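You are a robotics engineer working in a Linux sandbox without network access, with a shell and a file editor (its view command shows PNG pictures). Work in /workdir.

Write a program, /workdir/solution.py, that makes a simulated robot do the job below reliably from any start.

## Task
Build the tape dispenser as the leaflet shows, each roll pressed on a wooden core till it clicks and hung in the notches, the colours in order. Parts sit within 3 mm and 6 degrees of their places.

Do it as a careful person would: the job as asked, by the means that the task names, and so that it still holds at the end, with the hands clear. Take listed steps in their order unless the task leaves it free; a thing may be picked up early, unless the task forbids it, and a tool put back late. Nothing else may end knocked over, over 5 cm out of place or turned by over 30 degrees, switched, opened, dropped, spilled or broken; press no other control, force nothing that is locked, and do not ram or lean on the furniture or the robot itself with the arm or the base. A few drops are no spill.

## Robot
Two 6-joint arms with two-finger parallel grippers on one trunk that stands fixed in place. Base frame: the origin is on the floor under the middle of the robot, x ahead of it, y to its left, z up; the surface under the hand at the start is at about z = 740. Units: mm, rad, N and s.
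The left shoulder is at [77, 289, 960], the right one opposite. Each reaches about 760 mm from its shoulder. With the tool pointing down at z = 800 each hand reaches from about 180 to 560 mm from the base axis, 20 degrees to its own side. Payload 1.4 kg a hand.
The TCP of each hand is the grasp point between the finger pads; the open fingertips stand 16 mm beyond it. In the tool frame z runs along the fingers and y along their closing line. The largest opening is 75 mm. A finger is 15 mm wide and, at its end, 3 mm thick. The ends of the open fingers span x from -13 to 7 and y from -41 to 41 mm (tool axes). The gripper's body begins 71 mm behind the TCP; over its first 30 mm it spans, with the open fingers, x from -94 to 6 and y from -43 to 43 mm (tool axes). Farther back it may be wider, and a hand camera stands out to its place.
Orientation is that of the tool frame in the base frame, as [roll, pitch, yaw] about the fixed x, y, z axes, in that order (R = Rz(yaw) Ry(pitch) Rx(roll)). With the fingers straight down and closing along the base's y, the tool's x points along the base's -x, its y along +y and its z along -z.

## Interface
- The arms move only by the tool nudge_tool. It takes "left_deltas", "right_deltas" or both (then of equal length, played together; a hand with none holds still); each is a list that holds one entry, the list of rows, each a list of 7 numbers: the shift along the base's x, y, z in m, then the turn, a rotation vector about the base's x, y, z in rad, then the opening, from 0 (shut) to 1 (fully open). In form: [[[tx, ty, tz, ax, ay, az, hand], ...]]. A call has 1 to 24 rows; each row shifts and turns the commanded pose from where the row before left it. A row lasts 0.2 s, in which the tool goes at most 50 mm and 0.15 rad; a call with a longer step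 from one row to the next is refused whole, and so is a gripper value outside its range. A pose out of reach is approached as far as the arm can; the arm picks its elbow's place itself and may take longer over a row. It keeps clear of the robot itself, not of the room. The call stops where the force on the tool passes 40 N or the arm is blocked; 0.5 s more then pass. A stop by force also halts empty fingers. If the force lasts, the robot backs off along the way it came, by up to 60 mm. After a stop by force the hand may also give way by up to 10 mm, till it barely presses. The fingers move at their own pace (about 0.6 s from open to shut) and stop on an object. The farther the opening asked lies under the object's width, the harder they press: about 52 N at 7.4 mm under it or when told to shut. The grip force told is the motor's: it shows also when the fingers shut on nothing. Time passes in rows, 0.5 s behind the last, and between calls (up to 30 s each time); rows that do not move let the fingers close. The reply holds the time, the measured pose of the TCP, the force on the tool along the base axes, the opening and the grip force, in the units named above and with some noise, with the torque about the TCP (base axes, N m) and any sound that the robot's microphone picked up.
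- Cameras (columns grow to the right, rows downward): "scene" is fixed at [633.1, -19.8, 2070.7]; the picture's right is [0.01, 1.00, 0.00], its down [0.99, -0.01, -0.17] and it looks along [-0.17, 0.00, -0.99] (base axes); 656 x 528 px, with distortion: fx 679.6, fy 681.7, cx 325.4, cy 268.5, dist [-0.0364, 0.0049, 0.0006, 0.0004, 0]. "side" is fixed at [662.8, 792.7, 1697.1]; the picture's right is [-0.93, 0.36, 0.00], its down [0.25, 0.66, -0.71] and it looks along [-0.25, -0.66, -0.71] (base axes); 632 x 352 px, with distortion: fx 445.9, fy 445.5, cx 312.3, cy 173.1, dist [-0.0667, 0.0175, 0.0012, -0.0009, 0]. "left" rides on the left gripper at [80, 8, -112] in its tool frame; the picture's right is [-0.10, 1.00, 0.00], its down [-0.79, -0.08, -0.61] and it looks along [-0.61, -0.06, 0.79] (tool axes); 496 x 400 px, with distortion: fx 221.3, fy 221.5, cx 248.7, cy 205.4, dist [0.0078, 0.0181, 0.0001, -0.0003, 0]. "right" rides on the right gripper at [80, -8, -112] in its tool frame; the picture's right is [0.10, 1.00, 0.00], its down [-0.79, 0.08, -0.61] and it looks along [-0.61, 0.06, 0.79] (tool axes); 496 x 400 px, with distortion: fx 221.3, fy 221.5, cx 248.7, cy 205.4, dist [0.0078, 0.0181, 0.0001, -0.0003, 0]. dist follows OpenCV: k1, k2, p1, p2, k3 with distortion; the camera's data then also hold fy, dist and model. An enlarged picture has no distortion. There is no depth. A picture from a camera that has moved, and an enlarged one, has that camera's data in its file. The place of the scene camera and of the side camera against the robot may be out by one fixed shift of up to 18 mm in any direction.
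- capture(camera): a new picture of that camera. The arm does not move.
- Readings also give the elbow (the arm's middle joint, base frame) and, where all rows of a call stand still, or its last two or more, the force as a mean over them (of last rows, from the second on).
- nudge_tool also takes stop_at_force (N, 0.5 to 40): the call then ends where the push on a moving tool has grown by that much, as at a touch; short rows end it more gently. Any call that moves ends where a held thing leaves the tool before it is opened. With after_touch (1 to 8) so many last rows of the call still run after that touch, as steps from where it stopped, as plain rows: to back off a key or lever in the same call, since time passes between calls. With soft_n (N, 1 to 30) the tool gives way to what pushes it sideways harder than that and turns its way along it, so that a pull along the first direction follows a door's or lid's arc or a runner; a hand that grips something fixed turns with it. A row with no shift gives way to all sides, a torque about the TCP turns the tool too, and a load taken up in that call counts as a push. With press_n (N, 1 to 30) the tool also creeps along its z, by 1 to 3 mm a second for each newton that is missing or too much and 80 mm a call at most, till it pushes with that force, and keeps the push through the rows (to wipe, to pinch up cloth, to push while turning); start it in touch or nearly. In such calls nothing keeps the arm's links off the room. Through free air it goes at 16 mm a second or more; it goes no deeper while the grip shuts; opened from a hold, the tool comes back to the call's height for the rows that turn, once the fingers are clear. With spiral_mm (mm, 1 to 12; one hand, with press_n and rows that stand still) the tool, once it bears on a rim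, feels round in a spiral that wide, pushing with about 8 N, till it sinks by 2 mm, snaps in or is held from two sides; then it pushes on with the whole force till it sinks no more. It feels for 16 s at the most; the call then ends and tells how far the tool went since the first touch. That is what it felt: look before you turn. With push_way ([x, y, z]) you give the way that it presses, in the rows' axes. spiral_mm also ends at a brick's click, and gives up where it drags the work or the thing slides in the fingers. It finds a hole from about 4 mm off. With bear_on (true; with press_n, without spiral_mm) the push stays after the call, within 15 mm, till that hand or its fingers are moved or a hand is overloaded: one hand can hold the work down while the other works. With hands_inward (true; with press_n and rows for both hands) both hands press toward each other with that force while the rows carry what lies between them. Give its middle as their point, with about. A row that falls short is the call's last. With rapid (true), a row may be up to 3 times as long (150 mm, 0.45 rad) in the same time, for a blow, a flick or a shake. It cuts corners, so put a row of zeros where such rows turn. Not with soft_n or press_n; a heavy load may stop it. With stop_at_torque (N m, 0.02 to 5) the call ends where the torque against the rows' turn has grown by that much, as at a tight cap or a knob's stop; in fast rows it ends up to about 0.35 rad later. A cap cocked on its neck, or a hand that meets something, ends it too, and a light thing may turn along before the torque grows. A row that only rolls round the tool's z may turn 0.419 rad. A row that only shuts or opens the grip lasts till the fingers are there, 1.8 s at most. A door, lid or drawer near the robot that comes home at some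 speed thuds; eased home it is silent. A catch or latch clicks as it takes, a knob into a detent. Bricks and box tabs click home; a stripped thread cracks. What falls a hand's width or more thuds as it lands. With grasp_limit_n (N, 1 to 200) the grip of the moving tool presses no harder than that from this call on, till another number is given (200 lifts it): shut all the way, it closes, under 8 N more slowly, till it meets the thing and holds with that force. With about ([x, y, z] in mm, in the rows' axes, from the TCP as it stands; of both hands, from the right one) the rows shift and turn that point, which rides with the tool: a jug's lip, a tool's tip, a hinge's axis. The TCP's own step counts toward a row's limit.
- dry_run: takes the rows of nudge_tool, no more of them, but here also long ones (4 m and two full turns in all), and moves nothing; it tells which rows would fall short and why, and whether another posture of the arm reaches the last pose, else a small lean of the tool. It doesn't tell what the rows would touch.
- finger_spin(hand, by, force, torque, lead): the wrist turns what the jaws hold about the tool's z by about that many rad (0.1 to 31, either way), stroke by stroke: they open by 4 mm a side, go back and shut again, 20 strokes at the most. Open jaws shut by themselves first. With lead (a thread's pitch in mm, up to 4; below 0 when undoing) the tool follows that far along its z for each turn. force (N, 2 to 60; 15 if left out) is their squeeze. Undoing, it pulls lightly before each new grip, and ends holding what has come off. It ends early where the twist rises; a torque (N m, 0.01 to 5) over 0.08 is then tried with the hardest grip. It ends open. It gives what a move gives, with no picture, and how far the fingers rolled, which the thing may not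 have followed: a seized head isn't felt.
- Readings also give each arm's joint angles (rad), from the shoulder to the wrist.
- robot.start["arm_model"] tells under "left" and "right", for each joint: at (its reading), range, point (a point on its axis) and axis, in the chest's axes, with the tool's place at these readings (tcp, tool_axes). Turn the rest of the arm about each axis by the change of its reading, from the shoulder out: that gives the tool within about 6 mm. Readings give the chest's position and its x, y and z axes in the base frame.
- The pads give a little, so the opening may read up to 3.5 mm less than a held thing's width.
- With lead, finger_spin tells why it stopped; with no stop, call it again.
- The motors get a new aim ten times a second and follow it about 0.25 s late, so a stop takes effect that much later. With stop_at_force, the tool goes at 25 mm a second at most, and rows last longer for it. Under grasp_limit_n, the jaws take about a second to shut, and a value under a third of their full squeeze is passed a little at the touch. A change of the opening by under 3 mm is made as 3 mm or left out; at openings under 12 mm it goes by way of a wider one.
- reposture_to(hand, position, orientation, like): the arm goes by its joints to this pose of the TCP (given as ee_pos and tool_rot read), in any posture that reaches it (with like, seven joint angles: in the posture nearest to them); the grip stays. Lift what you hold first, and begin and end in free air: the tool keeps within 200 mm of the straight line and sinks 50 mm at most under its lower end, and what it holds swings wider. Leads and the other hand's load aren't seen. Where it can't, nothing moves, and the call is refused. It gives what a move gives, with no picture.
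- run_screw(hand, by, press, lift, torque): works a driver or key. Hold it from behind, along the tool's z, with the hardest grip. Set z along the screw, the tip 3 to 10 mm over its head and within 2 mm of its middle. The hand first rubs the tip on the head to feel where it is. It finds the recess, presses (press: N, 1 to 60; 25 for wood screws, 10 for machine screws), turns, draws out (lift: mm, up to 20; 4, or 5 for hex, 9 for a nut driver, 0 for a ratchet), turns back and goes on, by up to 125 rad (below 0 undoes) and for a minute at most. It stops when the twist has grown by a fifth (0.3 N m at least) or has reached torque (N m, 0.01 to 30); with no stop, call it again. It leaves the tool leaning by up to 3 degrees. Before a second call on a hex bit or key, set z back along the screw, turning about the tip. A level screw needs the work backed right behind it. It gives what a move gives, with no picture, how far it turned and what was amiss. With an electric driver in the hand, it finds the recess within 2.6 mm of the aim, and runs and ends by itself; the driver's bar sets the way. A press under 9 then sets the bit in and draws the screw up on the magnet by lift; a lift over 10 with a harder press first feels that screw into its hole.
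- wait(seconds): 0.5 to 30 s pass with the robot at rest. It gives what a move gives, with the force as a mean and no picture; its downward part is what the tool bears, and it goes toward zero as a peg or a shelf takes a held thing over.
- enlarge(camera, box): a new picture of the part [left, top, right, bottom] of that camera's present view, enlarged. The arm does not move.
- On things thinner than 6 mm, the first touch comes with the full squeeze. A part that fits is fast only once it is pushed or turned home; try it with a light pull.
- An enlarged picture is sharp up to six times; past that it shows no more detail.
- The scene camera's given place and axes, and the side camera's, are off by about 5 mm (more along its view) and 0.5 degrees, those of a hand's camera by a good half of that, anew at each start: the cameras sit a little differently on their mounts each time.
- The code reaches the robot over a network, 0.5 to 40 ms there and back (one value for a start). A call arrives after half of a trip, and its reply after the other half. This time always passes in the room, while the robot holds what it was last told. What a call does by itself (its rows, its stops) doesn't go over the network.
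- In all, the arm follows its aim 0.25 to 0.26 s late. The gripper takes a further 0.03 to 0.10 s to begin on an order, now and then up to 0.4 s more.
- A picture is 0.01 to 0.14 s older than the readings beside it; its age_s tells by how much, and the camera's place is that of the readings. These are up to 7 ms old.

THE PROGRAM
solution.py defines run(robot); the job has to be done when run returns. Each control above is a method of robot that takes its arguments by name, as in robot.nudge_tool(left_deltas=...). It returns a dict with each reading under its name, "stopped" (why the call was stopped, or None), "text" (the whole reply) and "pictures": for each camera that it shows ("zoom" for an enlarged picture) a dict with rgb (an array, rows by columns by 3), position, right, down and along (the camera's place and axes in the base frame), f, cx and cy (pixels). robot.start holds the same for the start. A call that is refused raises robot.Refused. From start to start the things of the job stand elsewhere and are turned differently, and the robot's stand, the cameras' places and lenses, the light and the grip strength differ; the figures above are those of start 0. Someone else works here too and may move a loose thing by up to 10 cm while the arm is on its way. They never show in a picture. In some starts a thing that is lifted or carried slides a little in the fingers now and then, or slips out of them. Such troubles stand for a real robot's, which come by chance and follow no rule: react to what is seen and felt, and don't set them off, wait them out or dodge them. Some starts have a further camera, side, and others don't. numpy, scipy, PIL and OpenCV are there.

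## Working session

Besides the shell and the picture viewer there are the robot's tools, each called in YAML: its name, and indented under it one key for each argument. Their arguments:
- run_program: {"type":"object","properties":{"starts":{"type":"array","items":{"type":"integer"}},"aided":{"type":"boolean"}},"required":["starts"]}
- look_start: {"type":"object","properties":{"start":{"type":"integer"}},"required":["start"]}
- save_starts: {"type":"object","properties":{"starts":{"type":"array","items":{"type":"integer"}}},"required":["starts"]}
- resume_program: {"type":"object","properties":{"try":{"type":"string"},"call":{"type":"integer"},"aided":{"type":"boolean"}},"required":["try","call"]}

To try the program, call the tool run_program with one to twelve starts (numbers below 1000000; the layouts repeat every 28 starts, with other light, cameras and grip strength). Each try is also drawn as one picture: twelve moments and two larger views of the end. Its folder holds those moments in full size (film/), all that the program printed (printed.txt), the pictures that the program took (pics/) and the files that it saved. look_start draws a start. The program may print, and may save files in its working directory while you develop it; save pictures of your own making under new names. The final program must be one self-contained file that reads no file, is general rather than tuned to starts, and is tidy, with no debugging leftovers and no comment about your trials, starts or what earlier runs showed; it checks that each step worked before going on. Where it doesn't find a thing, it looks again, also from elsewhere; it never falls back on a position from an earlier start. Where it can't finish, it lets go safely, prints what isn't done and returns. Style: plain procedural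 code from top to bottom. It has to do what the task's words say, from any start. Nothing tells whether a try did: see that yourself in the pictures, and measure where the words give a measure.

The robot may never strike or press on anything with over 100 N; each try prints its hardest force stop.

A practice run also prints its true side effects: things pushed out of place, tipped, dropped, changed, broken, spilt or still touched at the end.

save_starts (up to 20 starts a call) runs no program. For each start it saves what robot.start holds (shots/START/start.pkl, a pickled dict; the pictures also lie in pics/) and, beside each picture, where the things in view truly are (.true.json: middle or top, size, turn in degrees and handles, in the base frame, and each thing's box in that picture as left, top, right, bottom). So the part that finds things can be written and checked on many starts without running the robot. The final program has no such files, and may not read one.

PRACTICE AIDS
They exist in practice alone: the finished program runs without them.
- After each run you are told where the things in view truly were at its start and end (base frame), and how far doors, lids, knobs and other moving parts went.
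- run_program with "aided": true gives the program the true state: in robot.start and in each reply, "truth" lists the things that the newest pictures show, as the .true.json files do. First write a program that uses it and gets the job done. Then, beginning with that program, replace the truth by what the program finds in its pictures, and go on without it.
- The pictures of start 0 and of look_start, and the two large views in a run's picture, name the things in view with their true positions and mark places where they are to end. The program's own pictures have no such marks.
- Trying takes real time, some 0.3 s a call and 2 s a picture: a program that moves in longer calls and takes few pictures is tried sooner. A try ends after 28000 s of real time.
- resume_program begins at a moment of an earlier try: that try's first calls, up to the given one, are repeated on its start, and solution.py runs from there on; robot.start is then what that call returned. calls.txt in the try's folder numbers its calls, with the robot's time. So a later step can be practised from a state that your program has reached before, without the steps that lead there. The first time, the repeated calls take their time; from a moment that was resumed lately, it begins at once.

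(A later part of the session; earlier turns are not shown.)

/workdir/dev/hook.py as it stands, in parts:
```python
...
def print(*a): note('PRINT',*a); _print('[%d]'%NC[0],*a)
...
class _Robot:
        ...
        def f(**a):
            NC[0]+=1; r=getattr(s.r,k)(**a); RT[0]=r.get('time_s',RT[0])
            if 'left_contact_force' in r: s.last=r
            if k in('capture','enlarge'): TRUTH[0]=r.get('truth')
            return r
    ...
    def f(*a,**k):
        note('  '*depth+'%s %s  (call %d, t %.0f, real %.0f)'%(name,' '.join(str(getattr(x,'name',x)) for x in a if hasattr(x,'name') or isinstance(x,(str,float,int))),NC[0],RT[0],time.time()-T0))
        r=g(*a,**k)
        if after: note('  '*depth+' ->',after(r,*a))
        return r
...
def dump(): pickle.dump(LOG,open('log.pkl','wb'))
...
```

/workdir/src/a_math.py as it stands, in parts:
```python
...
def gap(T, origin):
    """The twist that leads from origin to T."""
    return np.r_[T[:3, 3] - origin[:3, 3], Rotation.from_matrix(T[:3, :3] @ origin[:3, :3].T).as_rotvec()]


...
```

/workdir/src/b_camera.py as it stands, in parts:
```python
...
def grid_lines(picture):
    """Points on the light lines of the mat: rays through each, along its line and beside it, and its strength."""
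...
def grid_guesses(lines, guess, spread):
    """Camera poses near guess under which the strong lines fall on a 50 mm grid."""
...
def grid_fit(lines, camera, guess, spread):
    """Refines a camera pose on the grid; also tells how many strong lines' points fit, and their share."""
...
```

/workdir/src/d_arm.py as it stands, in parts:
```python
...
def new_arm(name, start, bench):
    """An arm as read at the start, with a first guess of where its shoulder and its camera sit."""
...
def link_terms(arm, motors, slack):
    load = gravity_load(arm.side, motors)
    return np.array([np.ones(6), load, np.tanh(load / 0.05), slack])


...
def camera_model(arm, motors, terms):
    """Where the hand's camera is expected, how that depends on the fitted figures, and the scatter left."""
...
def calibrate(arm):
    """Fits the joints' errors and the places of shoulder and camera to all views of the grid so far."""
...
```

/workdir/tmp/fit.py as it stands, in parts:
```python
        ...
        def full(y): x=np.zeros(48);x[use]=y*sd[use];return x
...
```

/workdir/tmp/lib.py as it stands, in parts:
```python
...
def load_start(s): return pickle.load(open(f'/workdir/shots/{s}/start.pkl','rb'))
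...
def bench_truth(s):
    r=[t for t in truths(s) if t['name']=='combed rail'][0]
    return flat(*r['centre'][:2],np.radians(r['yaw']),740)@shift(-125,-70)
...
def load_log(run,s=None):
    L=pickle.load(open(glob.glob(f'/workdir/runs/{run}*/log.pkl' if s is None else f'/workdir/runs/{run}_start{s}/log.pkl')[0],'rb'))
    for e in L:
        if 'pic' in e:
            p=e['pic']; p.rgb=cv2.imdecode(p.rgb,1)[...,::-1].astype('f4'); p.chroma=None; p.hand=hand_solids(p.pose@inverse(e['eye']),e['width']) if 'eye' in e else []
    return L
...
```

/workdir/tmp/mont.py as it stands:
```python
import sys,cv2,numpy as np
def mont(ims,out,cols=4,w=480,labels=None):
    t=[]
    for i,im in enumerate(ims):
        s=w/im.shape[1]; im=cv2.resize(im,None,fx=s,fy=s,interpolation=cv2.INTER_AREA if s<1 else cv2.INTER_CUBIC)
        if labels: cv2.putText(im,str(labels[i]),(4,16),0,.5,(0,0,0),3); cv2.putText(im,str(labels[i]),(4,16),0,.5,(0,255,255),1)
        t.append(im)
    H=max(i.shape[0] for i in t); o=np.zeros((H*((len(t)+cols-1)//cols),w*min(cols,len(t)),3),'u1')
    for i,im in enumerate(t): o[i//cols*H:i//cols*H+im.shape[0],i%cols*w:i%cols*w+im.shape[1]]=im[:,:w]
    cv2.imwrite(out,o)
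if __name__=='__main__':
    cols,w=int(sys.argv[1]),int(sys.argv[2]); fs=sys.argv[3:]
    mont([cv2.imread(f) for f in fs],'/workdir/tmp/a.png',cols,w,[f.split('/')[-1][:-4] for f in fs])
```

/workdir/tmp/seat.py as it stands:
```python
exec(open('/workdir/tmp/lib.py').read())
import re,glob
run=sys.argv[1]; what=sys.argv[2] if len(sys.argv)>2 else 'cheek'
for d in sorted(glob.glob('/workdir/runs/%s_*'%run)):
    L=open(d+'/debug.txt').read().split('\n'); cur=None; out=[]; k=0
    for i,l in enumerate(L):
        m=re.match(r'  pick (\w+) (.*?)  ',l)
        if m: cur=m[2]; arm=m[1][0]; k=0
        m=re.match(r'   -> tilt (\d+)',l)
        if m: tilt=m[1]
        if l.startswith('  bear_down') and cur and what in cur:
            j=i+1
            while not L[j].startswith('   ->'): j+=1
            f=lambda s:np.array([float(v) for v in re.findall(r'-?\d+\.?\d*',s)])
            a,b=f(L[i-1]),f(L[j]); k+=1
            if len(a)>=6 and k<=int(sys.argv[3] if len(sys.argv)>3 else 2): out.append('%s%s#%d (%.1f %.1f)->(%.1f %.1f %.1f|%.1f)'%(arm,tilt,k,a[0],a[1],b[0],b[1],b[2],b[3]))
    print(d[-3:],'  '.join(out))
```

```bash
cd /workdir && python tmp/seat.py 027 rail 6 | grep '#'; python tmp/seat.py 027 core 9| grep '#'; python tmp/seat.py 027 roll 9| grep '#' | cut -c1-700
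```

```text
112 l9#1 (-0.3 0.1)->(-0.1 -0.2 0.3|0.0)
114 l19#1 (-0.2 0.3)->(0.0 -0.3 -0.8|-0.1)
116 l19#1 (0.3 -0.3)->(0.5 -0.4 -0.9|-0.2)
119 l0#1 (-0.2 0.3)->(0.1 -0.2 -1.2|-0.0)
125 l9#1 (0.4 -0.0)->(-0.3 -0.7 -0.1|-0.1)
128 l9#1 (-0.4 0.3)->(0.4 0.1 0.5|-0.1)
129 r29#1 (-0.1 -0.1)->(0.0 0.1 0.1|-0.0)
112 r0#1 (0.3 -0.5)->(-0.4 -0.4 -1.2|-0.0)
114 r0#1 (0.2 0.3)->(0.1 -0.1 -2.1|0.1)  r5#1 (0.1 -0.3)->(-0.2 -0.4 0.4|-0.0)
116 r0#1 (-0.1 -0.1)->(-0.0 -0.3 -1.5|0.2)  r0#1 (-0.4 0.6)->(0.9 -0.4 -0.2|-0.2)  r18#1 (0.1 -0.1)->(0.2 -0.3 -1.8|-0.0)
119 r0#1 (0.2 0.2)->(1.1 0.1 -1.3|0.1)  r0#1 (0.4 0.3)->(1.4 0.3 -1.5|0.1)  r0#1 (-0.0 0.2)->(0.3 -0.4 -2.1|-0.0)
125 r0#1 (-0.4 0.6)->(0.2 -0.2 -1.4|0.1)  r29#1 (-0.1 -0.2)->(0.1 0.0 -1.1|0.1)  r49#1 (0.2 -0.2)->(-0.5 1.9 -0.5|0.5)
128 r19#1 (-0.6 0.1)->(-0.0 0.3 3.5|0.1)  r19#2 (-0.4 -0.2)->(-0.4 -0.2 2.8|0.1)  r19#3 (0.1 0.3)->(0.0 1.5 3.1|0.1)  r19#4 (-0.3 0.2)->(-0.3 0.3 3.1|-0.2)  r19#5 (-0.2 0.5)->(0.2 -0.6 3.3|-0.1)  r19#6 (-0.4 0.3)->(-0.1 -0.3 3.2|-0.1)  r19#7 (0.3 -0.4)->(0.1 0.6 -2.0|0.1)  r18#1 (-0.5 0.2)->(-1.2 1.2 2.4|0.2)  r18#2 (-0.2 0.1)->(0.3 -1.1 3.7|-0.2)  r18#3 (-0.5 -0.4)->(-1.3 1.8 2.3|0.4)  r18#4 (-0.2 0.0)->(-0.1 0.2 -1.1|-0.0)  l20#1 (-0.1 0.0)->(-0.6 -0.1 -0.5|-0.2)  l20#1 (0.6 0.3)->(0.2 -0.1 -0.9|-0.2)
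114 r0#1 (0.5 -0.4)->(1.1 -0.9 0.4|-0.1)  r0#2 (1.1 -0.9)->(1.2 -1.3 -1.3|-0.4)  r0#3 (1.2 -1.3)->(1.7 -1.4 -2.1|-0.4)  r0#4 (1.7 -1.4)->(1.7 -1.7 -3.8|-0.4)  r0#5 (0.2 -1.0)->(-0.1 0.2 1.1|-0.0)  r0#1 (-0.4 0.4)->(-0.3 -0.2 0.9|-0.2)  r0#2 (-0.3 -0.2)->(0.1 -0.6 -0.2|-0.3)  r0#3 (0.1 -0.6)->(0.2 -0.9 -0.7|-0.3)  r0#4 (0.2 -0.9)->(0.2 -1.0 -2.2|-0.3)  r0#5 (0.3 -0.3)->(0.1 -0.4 -2.3|-0.1)  r19#1 (-0.2 0.4)->(0.1 0.3 0.3|0.0)  r19#2 (0.1 0.3)->(-0.3 0.7 -0.2|0.1)  r19#3 (-0.3 0.7)->(-0.7 0.9 -1.6|0.1)  r19#4 (-0.7 0.9)->(-0.4 0.8 -2.4|0.0)  r19#5 (-0.4 0.8)->(-0.4 0.9 -4.1|0.0)  r19#6 (0.5 1.1)->(0.4 0.1 -0.2|0.1)  r0#1 (-0.6 -0.0)->(0.6 -0.8 0.8|-0.2)  r0#2 (0.6 -0.8)->(1.0 -1.2 -0.5|-0.4)  
116 r9#1 (-0.5 -0.3)->(-0.3 -0.3 -0.0|0.0)  r9#2 (-0.3 -0.3)->(-0.6 -0.7 -2.0|-0.3)  r9#3 (-0.6 -0.7)->(-0.2 -0.8 -2.9|-0.2)  r9#4 (-0.2 -0.8)->(-0.7 -0.7 -4.4|-0.2)  r9#5 (-0.4 0.2)->(-0.3 0.2 0.2|-0.2)  r0#1 (-0.3 -0.0)->(-0.2 -0.0 0.2|-0.0)  r0#2 (-0.2 -0.0)->(0.2 -0.1 -1.5|-0.2)  r0#3 (0.2 -0.1)->(0.3 -0.3 -2.9|-0.0)  r0#4 (0.4 -0.2)->(0.1 -0.1 2.3|0.6)  r9#1 (0.1 0.1)->(-1.4 -0.0 0.3|0.1)  r9#2 (-1.4 -0.0)->(-1.5 0.2 -1.1|0.2)  r9#3 (-1.5 0.2)->(-0.8 -0.0 -2.9|-0.1)  r9#4 (-0.8 -0.0)->(-0.7 -0.2 -4.4|-0.0)  r9#5 (-0.2 -0.3)->(0.4 -0.3 0.6|0.4)
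119 r0#1 (0.6 0.0)->(0.3 -0.8 -0.6|-0.1)  r0#2 (0.3 -0.8)->(-1.1 0.0 -1.0|-0.2)  r0#3 (-1.1 0.0)->(0.1 -0.5 -2.4|-0.1)  r0#4 (0.1 -0.5)->(1.1 -0.5 -4.2|-0.4)  r0#5 (0.1 0.0)->(0.4 0.0 0.8|0.1)  r0#1 (-0.7 -0.2)->(-0.1 0.2 -0.2|0.0)  r0#2 (-0.1 0.2)->(0.6 -0.4 -1.4|-0.1)  r0#3 (0.6 -0.4)->(1.1 -0.2 -1.9|-0.1)  r0#4 (1.1 -0.2)->(2.3 -0.8 -4.5|-0.2)  r0#5 (0.5 -0.0)->(6.1 -1.2 27.2|-0.3)  r0#6 (-0.1 0.7)->(1.6 -1.1 -0.2|0.2)
125 r19#1 (0.2 -0.7)->(0.3 -0.2 -0.9|-0.1)  r19#2 (0.3 -0.2)->(0.8 -1.2 -2.9|0.1)  r19#3 (0.8 -1.2)->(1.7 -4.2 -7.1|-0.9)  r19#4 (0.3 -0.2)->(0.5 -0.1 -0.4|-0.2)  r19#1 (0.1 -0.1)->(-0.4 0.6 -0.4|0.1)  r19#2 (-0.4 0.6)->(0.8 0.2 -1.3|0.3)  r19#3 (0.8 0.2)->(-0.4 -1.3 -3.6|-0.1)  r19#4 (-0.3 1.0)->(-0.0 -0.7 0.2|-0.6)  r0#1 (-0.1 0.3)->(-0.4 -0.2 -0.1|-0.1)  r0#2 (-0.4 -0.2)->(0.1 -0.6 -0.8|-0.2)  r0#3 (0.1 -0.6)->(0.2 -0.8 -2.7|-0.1)  r0#4 (0.5 -0.1)->(0.4 -0.4 -2.1|-0.5)  r0#1 (-0.4 0.5)->(-0.4 -1.3 0.9|-0.2)  r0#2 (-0.4 -1.3)->(0.3 -0.7 -0.8|-0.4)  r0#3 (0.3 -0.7)->(-0.3 -2.0 -2.8|-0.2)  r0#4 (-0.6 -0.9)->(-1.7 -0.7 -0.4|0.1)
128 r0#1 (-0.8 0.1)->(-0.3 0.3 -0.5|-0.1)  r0#2 (-0.3 0.3)->(-0.3 -0.5 -1.1|-0.1)  r0#3 (-0.3 -0.5)->(0.3 0.0 -2.2|-0.0)  r0#4 (0.3 0.0)->(0.8 -2.0 -4.7|-0.4)  r0#5 (0.6 -0.1)->(0.3 -0.5 -0.6|0.0)  r0#1 (0.5 0.5)->(0.1 -0.5 1.4|-0.2)  r0#2 (0.1 -0.5)->(0.4 -0.8 0.5|-0.3)  r0#3 (0.4 -0.8)->(0.6 -1.5 -1.2|-0.2)  r0#4 (0.3 0.2)->(1.3 0.0 0.4|0.2)  r0#1 (-0.7 0.3)->(-0.2 0.3 0.3|-0.1)  r0#2 (-0.2 0.3)->(0.6 -0.4 -0.4|-0.2)  r0#3 (0.6 -0.4)->(0.4 -1.5 -2.5|-0.2)  r0#4 (0.3 -1.0)->(0.2 -1.0 0.5|-0.3)  r0#1 (-0.5 0.3)->(0.0 0.4 0.9|-0.0)  r0#2 (0.0 0.4)->(0.6 -1.2 -0.4|-0.1)  r0#3 (0.6 -1.2)->(1.3 -1.2 -2.3|-0.8)  r0#4 (-0.6 0.4)->(-0.1 0.1 1.7|0.1)
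```

```bash
cd /workdir && awk '/^stand_core/{c++} c==1' runs/027_start128/debug.txt | grep -v "fit core" | head -48 | cut -c1-150
```

```text
stand_core red roll  (call 208, t 380, real 654)
  pick right core  (call 208, t 380, real 659)
    sight 214 right n=365 jump [0.2 -0.2 -0.2 | -0.0 -0.0 -0.0] tcp [605.3 289.6  81.5] w 50.5
    sight 216 right n=361 jump [0.4 -0.6 -0.7 | -0.1 -0.0 -0.0] tcp [607.  288.8  60.7] w 50.5
      glide 27 q3 1.12 miss [0.3 -4.0 -4.5 | -0.8 0.0 -0.1]
    sight 223 right n=306 jump [-0.5 0.3 0.3 | 0.1 0.0 0.1] tcp [607.1 288.8  75.3] w 29.7
      hold [-0.1 0.0 -0.6 | 0.0 0.2 -0.0] ERR [ 0.11  0.45 -0.32] tilt 0/0.4
   -> tilt 19 w 29.7 in-hand [-0.1 0.0 -0.6 | 0.0 0.2 -0.0]
  line_up right  (call 223, t 411, real 673)
    sight 225 right n=0 jump [0.0 -0.0 0.0 | -0.0 -0.0 0.0] tcp [533.1 139.9  85.5] w 29.7
      hold [-0.1 0.0 -0.6 | 0.0 0.2 0.0] ERR [-0.15  0.99  2.69] tilt 1/0.3
      fit jig 0.88/237 [0.7 0.3 -2.9 | -0.1 -0.7 -0.4] +- [0.2 0.4 0.4] 
    sight 227 right n=0 jump [-0.0 -0.0 0.0 | 0.0 -0.0 0.0] tcp [532.4 139.1  50.2] w 29.7
      hold [-0.1 -0.0 -0.6 | -0.0 0.2 -0.0] ERR [-1.19  0.72  0.16] tilt 1/0.1
      fit jig 0.85/195 [-0.2 0.7 0.4 | 0.0 -0.2 -0.0] +- [0.3 0.5 0.4] 
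    sight 231 right n=970 jump [0.1 0.1 -1.6 | -0.1 -0.9 -0.2] tcp [534.2 139.5  39. ] w 29.7
      hold [-0.1 -0.0 -0.6 | -0.0 0.2 0.0] ERR [-0.15  0.9   1.12] tilt 1/1.1
      fit jig 0.82/170 [2.5 -1.7 -0.0 | 0.0 -0.0 0.6] +- [0.2 0.2 0. ] 
    sight 236 right n=0 jump [-0.0 -0.0 -0.0 | -0.0 0.0 -0.0] tcp [537.1 138.3  39.9] w 29.7
      hold [-0.1 -0.0 -0.6 | -0.0 0.2 -0.0] ERR [-0.31 -0.09  2.35] tilt 1/0.1
      fit jig 0.81/170 [0.9 0.1 -1.0 | -0.4 -0.1 -0.1] +- [0.5 0.6 0.5] 
   -> [-0.6 0.1 7.6 | 0.5 0.1 0.1]
  bear_down right 3.0  (call 236, t 426, real 686)
   -> [-0.0 0.3 3.5 | 0.1 0.1 0.0] F [-2. -1.  6.]
  line_up right  (call 238, t 431, real 689)
    sight 240 right n=1057 jump [0.3 0.7 0.9 | 0.2 -0.0 0.0] tcp [538.3 137.9  82.9] w 29.7
      hold [-0.1 -0.0 -0.6 | -0.0 0.2 0.0] ERR [-0.53  0.85  1.39] tilt 1/0.3
      fit jig 0.81/227 [-0.0 0.4 0.0 | -0.0 -0.0 -0.2] +- [0.2 0.2 0. ] 
    sight 242 right n=0 jump [0.0 -0.0 0.0 | -0.0 0.0 -0.0] tcp [535.8 137.8  50.1] w 29.7
      hold [-0.1 0.0 -0.6 | -0.0 0.2 -0.0] ERR [-1.19  0.11  1.43] tilt 0/0.2
      fit jig 0.81/195 [0.5 0.1 -0.2 | -0.4 -0.3 0.0] +- [0.4 0.5 0.5] 
    sight 246 right n=0 jump [-0.0 0.0 0.0 | -0.0 -0.0 -0.0] tcp [536.9 137.8  40.5] w 29.7
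      hold [-0.1 -0.0 -0.6 | 0.0 0.2 0.0] ERR [-0.06  0.36  1.66] tilt 1/0.0
      fit jig 0.82/170 [0.4 -0.3 0.1 | -0.2 -0.2 -0.0] +- [0.4 0.6 0.5] 
   -> [-0.4 -0.2 7.2 | 0.1 0.2 0.0]
  bear_down right 3.0  (call 246, t 438, real 696)
   -> [-0.4 -0.2 2.8 | 0.1 0.1 0.1] F [-3. -0.  6.]
  line_up right  (call 248, t 443, real 698)
    sight 250 right n=0 jump [0.0 -0.0 0.0 | -0.0 -0.0 0.0] tcp [537.9 139.   82.8] w 29.7
      hold [-0.1 -0.0 -0.6 | 0.0 0.2 0.0] ERR [-0.4   1.14  2.51] tilt 1/0.2
      fit jig 0.88/227 [-2.1 1.2 -2.7 | -0.2 -0.7 -0.4] +- [0.3 0.4 0.5] 
    sight 252 right n=1017 jump [-2.7 0.7 -2.1 | -0.2 -0.8 -0.1] tcp [535.5 137.8  47.1] w 29.7
      hold [-0.1 0.0 -0.6 | 0.0 0.2 0.0] ERR [-0.33  0.57  1.1 ] tilt 1/0.8
      fit jig 0.81/189 [0.7 -0.6 -0.0 | -0.0 -0.0 0.1] +- [0.2 0.2 0. ] 
    sight 260 right n=990 jump [0.2 0.0 0.1 | 0.0 -0.0 0.0] tcp [538.2 137.9  41.3] w 29.7
      hold [-0.1 -0.0 -0.6 | -0.0 0.2 -0.0] ERR [-0.35  0.9   1.96] tilt 0/0.1
      fit jig 0.82/171 [0.4 -0.2 -0.0 | -0.0 -0.0 0.0] +- [0.2 0.2 0. ] 
    sight 263 right n=0 jump [-0.0 0.0 -0.0 | -0.0 0.0 -0.0] tcp [538.7 137.6  39.4] w 29.7
```

```bash
cd /workdir && cat src/b_camera.py; grep -v "^ *fit" runs/027_start126/debug.txt | cut -c1-140
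```

```text
# ---------------------------------------------------------------- pictures and the mat's grid

TABLE_HEIGHT = 740.0
MAT_LOW, MAT_HIGH = np.array([-15.0, -25.0]), np.array([655.0, 265.0])
AREA_LOW, AREA_HIGH = np.array([-60.0, -60.0]), np.array([720.0, 450.0])


def prepare(raw):
    """A picture without distortion; told is the camera's pose as the robot gives it."""
    rgb = raw['rgb']
    if 'dist' in raw:
        lens = np.array([[raw['f'], 0, raw['cx']], [0, raw.get('fy', raw['f']), raw['cy']], [0, 0, 1]])
        ideal = np.array([[raw['f'], 0, raw['cx']], [0, raw['f'], raw['cy']], [0, 0, 1]])
        maps = cv2.initUndistortRectifyMap(lens, np.array(raw['dist'], float), None, ideal, rgb.shape[1::-1],
                                           cv2.CV_32F)
        rgb = cv2.remap(rgb, *maps, cv2.INTER_CUBIC, borderMode=cv2.BORDER_REPLICATE)
    axes = Rotation.from_matrix(np.array([raw['right'], raw['down'], raw['along']]).T).as_matrix()
    return SimpleNamespace(rgb=rgb.astype(np.float32), f=raw['f'], centre=np.array([raw['cx'], raw['cy']]) - 0.5,
                           size=np.array(rgb.shape[1::-1]), told=pose(axes, raw['position']), pose=None,
                           hand=[], chroma=None)


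def photograph(camera, box=None):
    if box is None:
        return prepare(job.robot.capture(camera=camera)['pictures'][camera])
    return prepare(job.robot.enlarge(camera=camera, box=[int(edge) for edge in box])['pictures']['zoom'])


def project(picture, points):
    local = (np.asarray(points, float) - picture.pose[:3, 3]) @ picture.pose[:3, :3]
    return picture.f * local[..., :2] / np.maximum(local[..., 2:], 1e-3) + picture.centre


def in_frame(picture, pixels, border=2):
    return np.all((pixels > border) & (pixels < picture.size - 1 - border), axis=-1)


def rays(picture, pixels):
    return np.concatenate([(pixels - picture.centre) / picture.f, np.ones(pixels.shape[:-1] + (1,))], axis=-1)


def sample(image, pixels):
    """The image's values at any array of pixel places."""
    places = np.clip(pixels, -1e4, 1e4).astype(np.float32).reshape(-1, 2)
    padded = np.concatenate([places, np.zeros((1024 - len(places) % 1024, 2), np.float32)]).reshape(-1, 1024, 2)
    values = cv2.remap(image, padded, None, cv2.INTER_LINEAR).reshape((-1,) + image.shape[2:])
    return values[:len(places)].reshape(pixels.shape[:-1] + image.shape[2:])


def plane_points(low, high, step, z=0.0):
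    x, y = np.meshgrid(*(np.arange(*span) for span in zip(low, high, step * np.ones(2))))
    return np.stack([x, y, np.full(x.shape, z)], axis=-1)


def mat_mask(picture):
    red, green, blue = cv2.split(cv2.GaussianBlur(picture.rgb, (0, 0), 1.2) + 4)
    return ((green > 1.2 * red) & (blue > 0.72 * green) & (blue < 1.25 * green)).astype(np.float32)


def grid_lines(picture):
    """Points on the light lines of the mat: rays through each, along its line and beside it, and its strength."""
    sigma = 1.1 if picture.f < 900 else 1.5
    light = np.log(picture.rgb.mean(2) + 12)
    x = np.arange(-7, 8)
    bell = np.exp(-x * x / 2 / sigma ** 2) / (sigma * np.sqrt(2 * np.pi))
    taps = [bell, bell * x / sigma ** 2, bell * (x * x - sigma ** 2) / sigma ** 4]
    gx, gy, xx, xy, yy = (cv2.sepFilter2D(light, cv2.CV_32F, taps[a], taps[b])
                          for a, b in ((1, 0), (0, 1), (2, 0), (1, 1), (0, 2)))
    root = np.hypot(xx - yy, 2 * xy)
    ridge = (root - xx - yy) / 2
    angle = 0.5 * np.arctan2(-2 * xy, yy - xx)
    offset = (gx * np.cos(angle) + gy * np.sin(angle)) / np.maximum(ridge, 1e-6)
    found = (ridge > 0.004) & (np.abs(offset) < 0.55) & (np.abs(root - ridge) < 0.45 * ridge)
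    normals = np.c_[np.cos(angle[found]), np.sin(angle[found])]
    pixels = np.argwhere(found)[:, ::-1] + offset[found][:, None] * normals
    mask, colour = mat_mask(picture), sample(picture.rgb, pixels)
    keep = (sample(mask, pixels + 3 * sigma * normals) > 0.9) & (sample(mask, pixels - 3 * sigma * normals) > 0.9)
    keep &= colour[:, 1] > 1.05 * colour[:, 0]
    pixels, normals, strength = pixels[keep], normals[keep], ridge[found][keep]
    return (rays(picture, np.stack([pixels, pixels + normals[:, ::-1] * (-1, 1), pixels + normals])),
            strength / np.percentile(np.r_[strength, 0.02], 97))


def grid_guesses(lines, guess, spread):
    """Camera poses near guess under which the strong lines fall on a 50 mm grid."""
    pick = np.nonzero(lines[1] > 0.45)[0]
    pick = pick[::len(pick) // 250 + 1]
    first, second = lines[0][:2, pick] @ guess[:3, :3].T
    across = np.argmax(np.abs(np.cross(first, second)[:, :2]), axis=1)
    x = np.random.default_rng(0).multivariate_normal(np.zeros(6), spread, 4000)
    ways = (Rotation.from_rotvec(x[:, 3:]).as_matrix() @ first.T).astype(np.float32)
    reach = (guess[2, 3] + x[:, 2:3]).astype(np.float32) / np.maximum(-ways[:, 2], 0.05)
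    score = 0
    for axis in (0, 1):
        phase = (ways[:, axis] * reach)[:, across == axis] * np.float32(2 * np.pi / 50)
        cosine, sine = np.cos(phase).sum(1), np.sin(phase).sum(1)
        score = score + np.hypot(cosine, sine) / max(len(pick), 1)
        x[:, axis] += (25 - np.arctan2(sine, cosine) * 25 / np.pi - guess[axis, 3] - x[:, axis]) % 50 - 25
    far = np.einsum('ij,jk,ik->i', x, np.linalg.inv(spread), x)
    return [twist(guess, x[i]) for i in np.argsort(0.004 * far - score)[:4]]


def grid_fit(lines, camera, guess, spread):
    """Refines a camera pose on the grid; also tells how many strong lines' points fit, and their share."""
    local, strength = lines
    prior, index, strong = np.linalg.inv(spread), np.arange(len(strength)), strength > 0.45
    for pitch, width in ((50, 4), (50, 2.5), (50, 1.5), (50, 0.8), (10, 0.6), (10, 0.4), (10, 0.4)):
        ways = local @ camera[:3, :3].T
        hit, along, beside = ways * (camera[2, 3] / np.maximum(-ways[..., 2:], 0.05))
        axis = np.argmin(np.abs(along - hit)[:, :2], axis=1)
        scale = np.abs(beside - hit)[index, axis] + 1e-6
        usable = (np.abs(along - hit)[index, axis] < 0.3 * np.abs(along - hit)[index, 1 - axis]) & (scale < 2.5)
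        error = (hit[index, axis] + camera[axis, 3] + pitch / 2) % pitch - pitch / 2
        slope = np.eye(3)[axis] - np.outer(hit[index, axis] / hit[:, 2], (0, 0, 1))
        J = np.c_[slope, np.cross(hit, slope)]
        weight = (usable & (strong | (pitch == 10))) * np.minimum(2 * strength, 1) ** 2
        weight *= 0.02 / (1 + (error / np.maximum(width, 0.5 * scale)) ** 2) ** 2 / (scale ** 2 + (width / 2) ** 2)
        step = np.linalg.solve(J.T * weight @ J + prior, J.T @ (weight * error) + prior @ gap(camera, guess))
        camera = twist(camera, -step)
    fits = usable & strong & (np.abs((hit[index, axis] + camera[axis, 3] + 25) % 50 - 25) < np.maximum(scale, 0.5))
    return camera, int(fits.sum()), fits.sum() / max((usable & strong).sum(), 1)


def localise(picture, lines, guess, spread):
    """Sets the picture's pose from the grid. Returns the number of line points that bear it out, or 0."""
    doubt = np.sqrt(np.trace(spread[:3, :3]))
    camera, count, share = guess, 0, 0
    if len(lines[1]) > 100:
        starts = [guess] + (grid_guesses(lines, guess, spread) if doubt > 3 else [])
        camera, count, share = max((grid_fit(lines, start, guess, spread) for start in starts), key=lambda fit: fit[1])
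    x = gap(camera, guess)
    good = count > 60 and share > 0.75 and x @ np.linalg.solve(spread, x) < 50
    picture.pose = camera if good else guess
    return count if good else 0


def find_mat(picture):
    """Sets the pose of a picture of the scene camera from the outline of the mat."""
    picture.pose = shift(z=-TABLE_HEIGHT) @ picture.told
    mask, step, best = mat_mask(picture), 4, (-np.inf, None)
    points = plane_points((-800, -800), (800, 800), step)
    size = ((MAT_HIGH - MAT_LOW) / step).round().astype(int)
    for yaw in np.radians(np.arange(-180, 0, 1.5)):
        frame = flat(400, 0, yaw)
        view = sample(mask, project(picture, apply(frame, points)))
        inner, outer = (cv2.boxFilter(view, -1, tuple(size + rim), normalize=False) for rim in (0, 16))
        _, score, _, (column, row) = cv2.minMaxLoc(2 * inner - outer)
        if score > best[0]:
            best = score, frame @ shift(*(points[row, column, :2] - (MAT_LOW + MAT_HIGH) / 2))
    if best[0] < 0.2 * size.prod():
        raise Trouble('the cutting mat is not in view')
    picture.pose = inverse(best[1]) @ picture.pose


def bench_frame(picture):
    """The frame of the mat in the base frame, by a picture of the scene camera."""
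    middle = shift(*(MAT_LOW + MAT_HIGH) / 2)
    bench = picture.told @ inverse(picture.pose) @ middle
    return flat(*bench[:2, 3], yaw_of(bench), TABLE_HEIGHT) @ inverse(middle)


def scene_tiles():
    """Enlarged pictures of the whole work area by the scene camera."""
    tiles, size = [], (AREA_HIGH - AREA_LOW) / (3, 2)
    for corner in plane_points(AREA_LOW, AREA_HIGH - 1, size).reshape(-1, 3):
        pixels = project(job.scene, corner + block((-15, size[0] + 15), (-15, size[1] + 15), (0, 30)))
        low, high = np.clip([pixels.min(0), pixels.max(0)], 0, job.scene.size)
        if np.all(high - low > 40):
            tiles.append(photograph('scene', np.r_[low, high]))
            tiles[-1].pose = job.scene.pose @ inverse(job.scene.told) @ tiles[-1].told
    return tiles


def refine_scene(tiles):
    """Sharpens the scene camera's pose on the grid in its enlarged pictures."""
    found = [grid_lines(tile) for tile in tiles]
    local = [lines[0] @ tile.told[:3, :3].T @ job.scene.told[:3, :3] for lines, tile in zip(found, tiles)]
    away = job.scene.pose[:3, 3] - (*(MAT_LOW + MAT_HIGH) / 2, 0)
    pivot = lever(away)
    pivot[:3, 2] = away / away[2]
    localise(job.scene, (np.concatenate(local, axis=1), np.concatenate([lines[1] for lines in found])),
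             job.scene.pose, pivot @ np.diag([6, 6, 15, 0.008, 0.008, 0.015]) ** 2 @ pivot.T)
    for tile in tiles:
        tile.pose = job.scene.pose @ inverse(job.scene.told) @ tile.told


find_everything   (call 0, t 0, real 0)
    sight 16 left n=1132 jump [7.6 -8.2 -2.0 | -1.7 1.3 2.2] tcp [391.5 -23.9 140.1] w 75.1
    sight 18 left n=1286 jump [-2.6 0.0 0.9 | -0.0 0.1 0.2] tcp [469.4 108.1 120.7] w 75.1
    sight 21 left n=1139 jump [2.1 1.0 -0.8 | 0.0 -0.2 -0.0] tcp [115.6  85.4 148.3] w 75.1
    sight 24 left n=719 jump [-0.8 0.6 1.4 | 0.3 0.0 0.0] tcp [379.4 -10.8 170.4] w 75.1
    sight 26 left n=1736 jump [0.8 -0.6 0.3 | -0.1 -0.2 0.1] tcp [220.9  54.6 126.2] w 75.1
    sight 28 left n=901 jump [-0.4 1.4 1.1 | 0.2 -0.0 -0.0] tcp [ 51.3  -7.2 137. ] w 75.1
    sight 30 left n=1076 jump [-0.8 0.8 0.4 | 0.2 0.2 0.0] tcp [204.4 -12.5 181.5] w 75.1
    sight 33 left n=1098 jump [0.1 -0.4 -0.3 | -0.1 -0.0 -0.0] tcp [363.5  57.1 162.6] w 75.1
    sight 38 right n=755 jump [1.7 -7.5 0.3 | -1.1 0.6 -0.4] tcp [518.3 112.2 164.8] w 75.1
    sight 40 right n=0 jump [0.0 0.0 0.0 | 0.0 0.0 0.0] tcp [254.8  -0.9 137. ] w 75.1
    sight 43 right n=0 jump [0.0 -0.0 0.0 | 0.0 -0.0 0.0] tcp [280.8 142.9 165. ] w 75.1
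    sight 46 right n=0 jump [0.0 0.0 -0.0 | 0.0 0.0 0.0] tcp [444.    9.2 145.8] w 75.1
    sight 48 right n=0 jump [-0.0 0.0 0.0 | -0.0 0.0 0.0] tcp [246.4  72.  122.4] w 75.1
    sight 50 right n=985 jump [4.3 -3.4 -4.8 | -0.3 -0.1 0.0] tcp [443.7 135.3 167.5] w 75.1
    sight 52 right n=0 jump [-0.0 0.0 0.0 | 0.0 -0.0 0.0] tcp [396.4  -2.7 139.7] w 75.1
    sight 54 right n=0 jump [0.0 0.0 0.0 | 0.0 0.0 0.0] tcp [522.1 146.6 121.6] w 75.1
    sight 56 right n=0 jump [-0.0 0.0 -0.0 | 0.0 0.0 0.0] tcp [370.1  86.3 128. ] w 75.1
    sight 58 right n=692 jump [-1.4 1.3 -0.3 | 0.2 0.3 -0.0] tcp [558.5 139.9 141.5] w 75.1
    sight 60 right n=0 jump [0.0 0.0 0.0 | -0.0 -0.0 -0.0] tcp [495.6  61.8 150.9] w 75.1
    sight 62 right n=0 jump [-0.0 0.0 0.0 | 0.0 0.0 -0.0] tcp [539.7 104.2 156.1] w 75.1
    sight 65 right n=0 jump [-0.0 0.0 0.0 | 0.0 0.0 -0.0] tcp [533.6 104.4 129.6] w 75.1
    sight 67 right n=0 jump [0.0 0.0 0.0 | 0.0 0.0 -0.0] tcp [507.8 104.4 150.2] w 75.1
PRINT not done: the right hand does not find the grid
END call 67 t 160 real 163 cpu 21
```

```bash
cd /workdir && cat tmp/lib.py | head -60; cat tmp/show.py
```

```text
import sys,glob,pickle,json,time; sys.path.insert(0,'/workdir/tmp')
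from mont import mont
for _f in sorted(glob.glob('/workdir/src/*.py')): exec(compile(open(_f).read(),_f,'exec'))
np.set_printoptions(precision=2,suppress=True,linewidth=200)
def load_start(s): return pickle.load(open(f'/workdir/shots/{s}/start.pkl','rb'))
def truths(s):
    th={}
    for f in glob.glob(f'/workdir/shots/{s%28}/pics/*.true.json'):
        for t in json.load(open(f))['things']: th[(t['name'],tuple(t['centre']))]=t
    return list(th.values())
def bench_truth(s):
    r=[t for t in truths(s) if t['name']=='combed rail'][0]
    return flat(*r['centre'][:2],np.radians(r['yaw']),740)@shift(-125,-70)
def bgr(p): return np.clip(p.rgb[...,::-1],0,255).astype('u1').copy()
def ortho(p,low,high,step=1,z=0): return np.clip(sample(p.rgb,project(p,plane_points(low,high,step,z)))[::-1,:,::-1],0,255).astype('u1').copy()
def rect(p,O,U,V,ur,vr,res=.15,tick=5):
    us=np.arange(*ur,res);vs=np.arange(vr[1],vr[0],-res);A,B=np.meshgrid(us,vs)
    X=np.array(O,float)+A[...,None]*np.array(U,float)+B[...,None]*np.array(V,float)
    o=np.clip(sample(p.rgb,project(p,X))[...,::-1],0,255).astype('u1').copy()
    for a in np.arange(np.ceil(ur[0]/tick)*tick,ur[1],tick):
        for b in np.arange(np.ceil(vr[0]/tick)*tick,vr[1],tick):
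            cv2.circle(o,(int(round((a-ur[0])/res)),int(round((vr[1]-b)/res))),1,(255,0,255),-1)
        if a%(2*tick)==0: cv2.putText(o,'%d'%a,(int((a-ur[0])/res)-10,o.shape[0]-3),0,.4,(255,0,255),1)
    for b in np.arange(np.ceil(vr[0]/tick)*tick,vr[1],tick):
        if b%(2*tick)==0: cv2.putText(o,'%d'%b,(0,int((vr[1]-b)/res)+4),0,.4,(255,0,255),1)
    return o
def load_log(run,s=None):
    L=pickle.load(open(glob.glob(f'/workdir/runs/{run}*/log.pkl' if s is None else f'/workdir/runs/{run}_start{s}/log.pkl')[0],'rb'))
    for e in L:
        if 'pic' in e:
            p=e['pic']; p.rgb=cv2.imdecode(p.rgb,1)[...,::-1].astype('f4'); p.chroma=None; p.hand=hand_solids(p.pose@inverse(e['eye']),e['width']) if 'eye' in e else []
    return L
S15=[2,4,5,7,9,11,12,13,15,19,21,27]
def tiles_of(L): return [e['pic'] for e in L if e['kind']=='scene' and e['cam']=='scene'][1:7]
def mosaic(tiles,low=(-60,-60),high=(720,450),step=1,z=0):
    P=plane_points(low,high,step,z); out=np.zeros(P.shape[:2]+(3,),'f4'); best=np.full(P.shape[:2],0.)
    for p in tiles:
        px=project(p,P); d=np.minimum(px,p.size-1-px).min(-1); m=d>best; out[m]=sample(p.rgb,px)[m]; best[m]=d[m]
    return np.clip(out[::-1,:,::-1],0,255).astype('u1').copy()

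def overlay(p,things,k=2,crop=None,blockers=None):
    im=cv2.resize(bgr(p),None,fx=k,fy=k,interpolation=cv2.INTER_CUBIC); allp=[]
    for t in things:
        if t.shape.edges is None: continue
        S=edge_samples(p,t.shape,t.pose,[b for b in (things if blockers is None else blockers) if b is not t])
        for q in S.pixels: cv2.circle(im,tuple(np.rint((q+.5)*k-.5).astype(int)),1,(255,0,255),-1)
    if crop is not None:
        px=(project(p,apply(crop.pose,crop.shape.corners))+.5)*k; c=(px.min(0)+px.max(0))/2; r=np.ptp(px,axis=0).max()/2*1.3
        im=cv2.warpAffine(im,np.array([[1,0,r-c[0]],[0,1,r-c[1]]]).round(),(int(2*r),int(2*r)))
    return im
def scene_of(run,s):
    L=load_log(run,s); job.things=[]; job.scene=L[0]['pic']; T=tiles_of(L); find_mat(job.scene); refine_scene(T); return L,T

def things_of(e): return [new_thing(n,eval(s),p) for n,s,p in e['things'] if s]
def entry(L,n): return [e for e in L if e['kind']=='sight' and e['pic'].n==n][0]
def show(run,s,ns,cols=3,w=520,out='tmp/a.png',crop=None,k=2):
    L=load_log(run,s); ims=[]; lab=[]
    for n in ns:
        e=entry(L,n); p=e['pic']; TH=things_of(e)
        im=cv2.resize(bgr(p),None,fx=k,fy=k,interpolation=cv2.INTER_CUBIC); last=None
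exec(open('/workdir/tmp/lib.py').read())
a=sys.argv[1:]; o=dict(x.split('=') for x in a if '=' in x); a=[x for x in a if '=' not in x]
show(a[0],a[1],[int(x) for x in a[2:]],int(o.get('cols',3)),int(o.get('w',520)),crop=o.get('crop'),k=int(o.get('k',2)))
```

```bash
cd /workdir && cat > tmp/t2.py <<'EOF'
exec(open('/workdir/tmp/lib.py').read())
S=np.diag([8,8,6,.03,.03,.03])**2
for run,s,ns in(('027',126,None),('027',128,[225,227,231,236,240,242,246,250])):
  L=load_log(run,s)
  for e in L:
    if e['kind']=='sight' and e['cam']=='right' and (ns is None or e['pic'].n in ns):
        p=e['pic']; ln=grid_lines(p); g=p.pose
        c,n,sh=max((grid_fit(ln,st,g,S) for st in [g]+grid_guesses(ln,g,S)),key=lambda f:f[1]); x=gap(c,g)
        print(s,p.n,p.support,len(ln[1]),n,'%.2f'%sh,x[:3].round(1),np.degrees(x[3:]).round(1))
EOF
python tmp/t2.py; python tmp/show.py 027 126 38 40 43 46 w=400 cols=4
```

```text
126 38 755 4167 850 0.86 [ 0.9  0.6 -0.5] [-0.1  0.2 -0. ]
126 40 0 3923 754 0.68 [ 4.3  1.  -1.3] [ 0.1  0.6 -0.7]
126 43 0 4744 1236 0.88 [10.1 -5.6 -2. ] [-0.2  1.4 -0. ]
126 46 0 3975 823 0.72 [7.2 0.3 1.8] [-0.2  1.  -0.6]
126 48 0 3136 642 0.85 [4.8 1.1 2.9] [-0.1  0.6  0.5]
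126 50 985 4417 1118 0.86 [ 3.9 -1.  -0.2] [ 0.1  0.7 -0. ]
126 52 0 2927 683 0.79 [4.6 0.5 1.2] [-0.6  0.8 -0.8]
126 54 0 3250 728 0.78 [ 2.6 -1.2 -0.2] [ 0.1 -0.1 -0.6]
126 56 0 6593 1547 0.92 [10.7  0.5  4.6] [ 0.2  2.4 -0.3]
126 58 692 3915 734 0.83 [ 1.1 -0.  -0.4] [ 0.   0.3 -0.1]
126 60 0 4195 799 0.88 [ 2.8  1.9 -0.9] [-0.5  0.5 -0.1]
126 62 0 2988 719 0.84 [ 2.6 -0.1 -2. ] [-0.4 -0.2 -0.6]
126 65 0 5376 988 0.80 [ 8.5 -0.9  1.8] [-0.1  1.5 -0. ]
126 67 0 4221 972 0.75 [ 5.  -1.1  0.7] [-0.1  0.9 -0.4]
128 225 0 9205 1415 1.00 [ 3.7 -1.   0. ] [0.5 1.  0.5]
128 227 0 9473 1322 1.00 [ 2.  -1.  -1.8] [0.2 0.4 0.3]
128 231 970 9261 1283 1.00 [ 3.3 -0.8 -0.6] [0.4 1.1 0.5]
128 236 0 9395 1279 1.00 [ 2.9 -0.8 -0.6] [0.5 1.1 0.5]
128 240 1057 9008 1408 1.00 [ 3.7 -0.8 -0.7] [0.3 1.  0.4]
128 242 0 9563 1342 1.00 [ 3.1 -1.2 -0.7] [0.3 1.1 0.5]
128 246 0 9228 1290 1.00 [ 2.8 -0.3  0.4] [-0.   0.8  0.4]
128 250 0 9117 1438 1.00 [ 3.6 -0.9  0. ] [0.4 1.  0.4]
```

View /workdir/tmp/a.png

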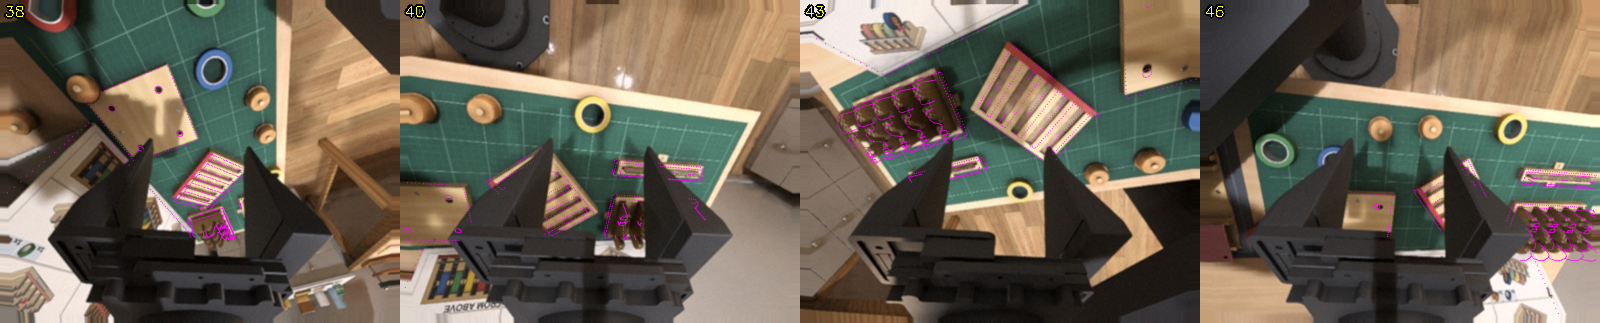

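```bash
cd /workdir && cat > tmp/t3.py <<'EOF'
exec(open('/workdir/tmp/lib.py').read())
S=np.diag([6,6,5,.02,.02,.02])**2
for s in sys.argv[1:]:
  L=load_log('027',s); M={}; SL={'left':np.zeros(6),'right':np.zeros(6)}; out=[]
  for e in L:
    if e['kind']=='send':
        a=e['arm']
        if a in M: SL[a]=np.clip(SL[a]+(e['motors']-M[a])/0.004,-1,1)
        M[a]=e['motors']
    if e['kind']=='sight':
        p=e['pic']; ln=grid_lines(p); g=p.pose
        if len(ln[1])<100: continue
        c,n,sh=max((grid_fit(ln,st,g,S) for st in [g]+grid_guesses(ln,g,S)),key=lambda f:f[1])
        out.append(dict(n=p.n,arm=e['cam'],motors=M[e['cam']],slack=SL[e['cam']].copy(),cam=c,count=n,share=sh,used=g,support=p.support,held=e['held'],eye=e['eye']))
  pickle.dump(out,open(f'tmp/views_{s}.pkl','wb'))
EOF
time (python tmp/t3.py 114 116 121 126 128 129 & python tmp/t3.py 112 113 115 119 125 123; wait)
```

```text
real	1m26.398s
user	2m21.571s
sys	0m2.426s
```

```bash
cd /workdir && cat > tmp/t4.py <<'EOF'
exec(open('/workdir/tmp/lib.py').read())
def mkarm(s,name):
    st=load_start(int(s)%28); B=bench_truth(int(s)); return new_arm(name,st,B)
def views(s,name): return [v for v in pickle.load(open(f'tmp/views_{s}.pkl','rb')) if v['arm']==name and v['count']>300 and v['share']>.65]
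if __name__=='__main__':
  LINK_DOUBT=np.r_[np.full(6,.05),1e-6,.004,.004,np.full(3,.02),1e-6,np.full(5,.01),np.full(6,.005)]
  STAND_DOUBT=np.array([25,25,10,.03,.03,.03])
  for s in (112,113,114,115,116,119,121,123,125,126,128,129):
    for name in('left','right'):
        V=views(s,name); a=mkarm(s,name)
        a.views=[SimpleNamespace(motors=v['motors'],terms=link_terms(a,v['motors'],v['slack']),camera=v['cam']) for v in V]
        if len(V)<12: continue
        keep=a.views; a.views=keep[:8]; calibrate(a); a.views=keep
        for k in range(5): calibrate(a)
        R=np.array([gap(v.camera,camera_model(a,v.motors,v.terms)[0]) for v in a.views]); U=np.array([gap(v['cam'],v['used']) for v in V])
        f=a.link_fit.reshape(4,6)*1e3
        print(s,name[0],'%3d miss %2d'%(len(V),sum(v['support']==0 for v in V)),'flex',f[1,1:].round(1),'play',f[2,1:].round().astype(int),'slack',f[3].round().astype(int),'res %.1f %.2f'%(np.sqrt((R[:,:3]**2).sum(1).mean()),np.degrees(np.sqrt((R[:,3:]**2).sum(1).mean()))),'used %.1f %.2f'%(np.sqrt((U[:,:3]**2).sum(1).mean()),np.degrees(np.sqrt((U[:,3:]**2).sum(1).mean()))))
EOF
python tmp/t4.py
```

```text
112 l  47 miss  0 flex [0.5 1.3 9.5 4.1 0. ] play [0 0 0 2 0] slack [-3 -1  0  0  0  0] res 0.6 0.12 used 0.5 0.13
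112 r  15 miss  2 flex [-0.5  2.3  6.4 13.  -0. ] play [ 0  0  3 -2  0] slack [-2  0 -1  0 -1  0] res 12.9 0.19 used 2.0 0.50
113 l  55 miss  2 flex [ 0.7  0.8  3.7 -0.1  0. ] play [1 0 1 3 0] slack [-3 -2  0 -1  0  0] res 0.6 0.15 used 0.8 0.22
114 l  80 miss  1 flex [0.5 1.2 7.4 1.3 0. ] play [0 0 0 3 0] slack [-3 -1  0  0  0 -1] res 0.8 0.14 used 0.7 0.17
114 r  59 miss  0 flex [ 1.   0.   5.3 -7.6 -0. ] play [0 1 3 4 0] slack [-3 -1  0 -1 -1  0] res 0.6 0.16 used 0.8 0.24
115 l  64 miss  5 flex [-0.3  1.9  2.2 11.8 -0. ] play [1 0 1 0 0] slack [-3  0  0  1 -1 -1] res 8.9 0.11 used 1.7 0.31
116 l 111 miss  2 flex [ 0.9  1.6 10.7 12.3  0. ] play [ 0  0 -4  1  0] slack [-3 -1  0 -1 -1  0] res 0.6 0.12 used 0.9 0.25
116 r  61 miss  4 flex [ 0.6  1.3  7.6 16.2 -0. ] play [0 0 2 1 0] slack [-3 -2  0 -1 -1 -1] res 6.4 0.17 used 1.3 0.27
119 l  62 miss  0 flex [ 0.6  1.1  5.5  2.1 -0. ] play [0 0 2 3 0] slack [-3 -1  0  0  0 -1] res 0.7 0.11 used 1.2 0.26
119 r  43 miss  0 flex [ 0.5  0.8 10.3 -9.1 -0. ] play [0 0 0 4 0] slack [-3 -1  0 -1 -1  0] res 0.5 0.17 used 0.6 0.16
121 l 100 miss  0 flex [ 0.8  1.1  7.7 11.8 -0. ] play [0 0 1 2 0] slack [-3 -1 -1 -2  0 -1] res 0.4 0.10 used 0.6 0.24
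121 r  13 miss  0 flex [ 0.9 -1.1  9.7  6.4 -0. ] play [0 0 0 2 0] slack [-3 -1  0  1  0 -1] res 1.0 0.14 used 0.6 0.14
123 l  18 miss  1 flex [ 0.   3.   8.7 -2.3 -0. ] play [0 0 0 3 0] slack [-3  0  0  0 -1  0] res 0.8 0.12 used 1.6 0.31
123 r  20 miss  7 flex [-0.8  6.8  6.8  6.1 -0. ] play [ 1 -2 -2  2  0] slack [-4  0  0 -1 -1  0] res 1.3 0.24 used 2.2 0.49
125 l  79 miss  0 flex [-0.   2.9  3.3 26.8  0. ] play [ 1  0  1 -1  0] slack [-3 -1  0  0 -1  0] res 0.7 0.13 used 1.0 0.27
125 r  57 miss  0 flex [ 0.6  1.5  5.7 -0.6 -0. ] play [0 0 1 2 0] slack [-3 -1  0 -1 -1 -1] res 0.5 0.14 used 0.5 0.13
128 l  95 miss  0 flex [ 0.5  0.7  6.1 28.9  0. ] play [ 0  0  1 -1  0] slack [-3 -1  0  0 -1  0] res 0.7 0.14 used 0.8 0.21
128 r 102 miss 53 flex [ -1.1   5.3  -1.4 -16.1  -0. ] play [ 1 -1  1  4  0] slack [-3  0 -1 -1 -1 -1] res 1.4 0.32 used 3.1 0.91
129 l  66 miss  8 flex [-0.   3.   6.1 11.8 -0. ] play [ 0  0 -3 -1  0] slack [-3 -1 -1 -1 -1  0] res 0.5 0.13 used 0.8 0.25
129 r  20 miss  0 flex [0.6 1.2 3.7 7.6 0. ] play [0 0 2 1 0] slack [-3 -1  0 -1  0 -1] res 0.5 0.10 used 0.6 0.13
```

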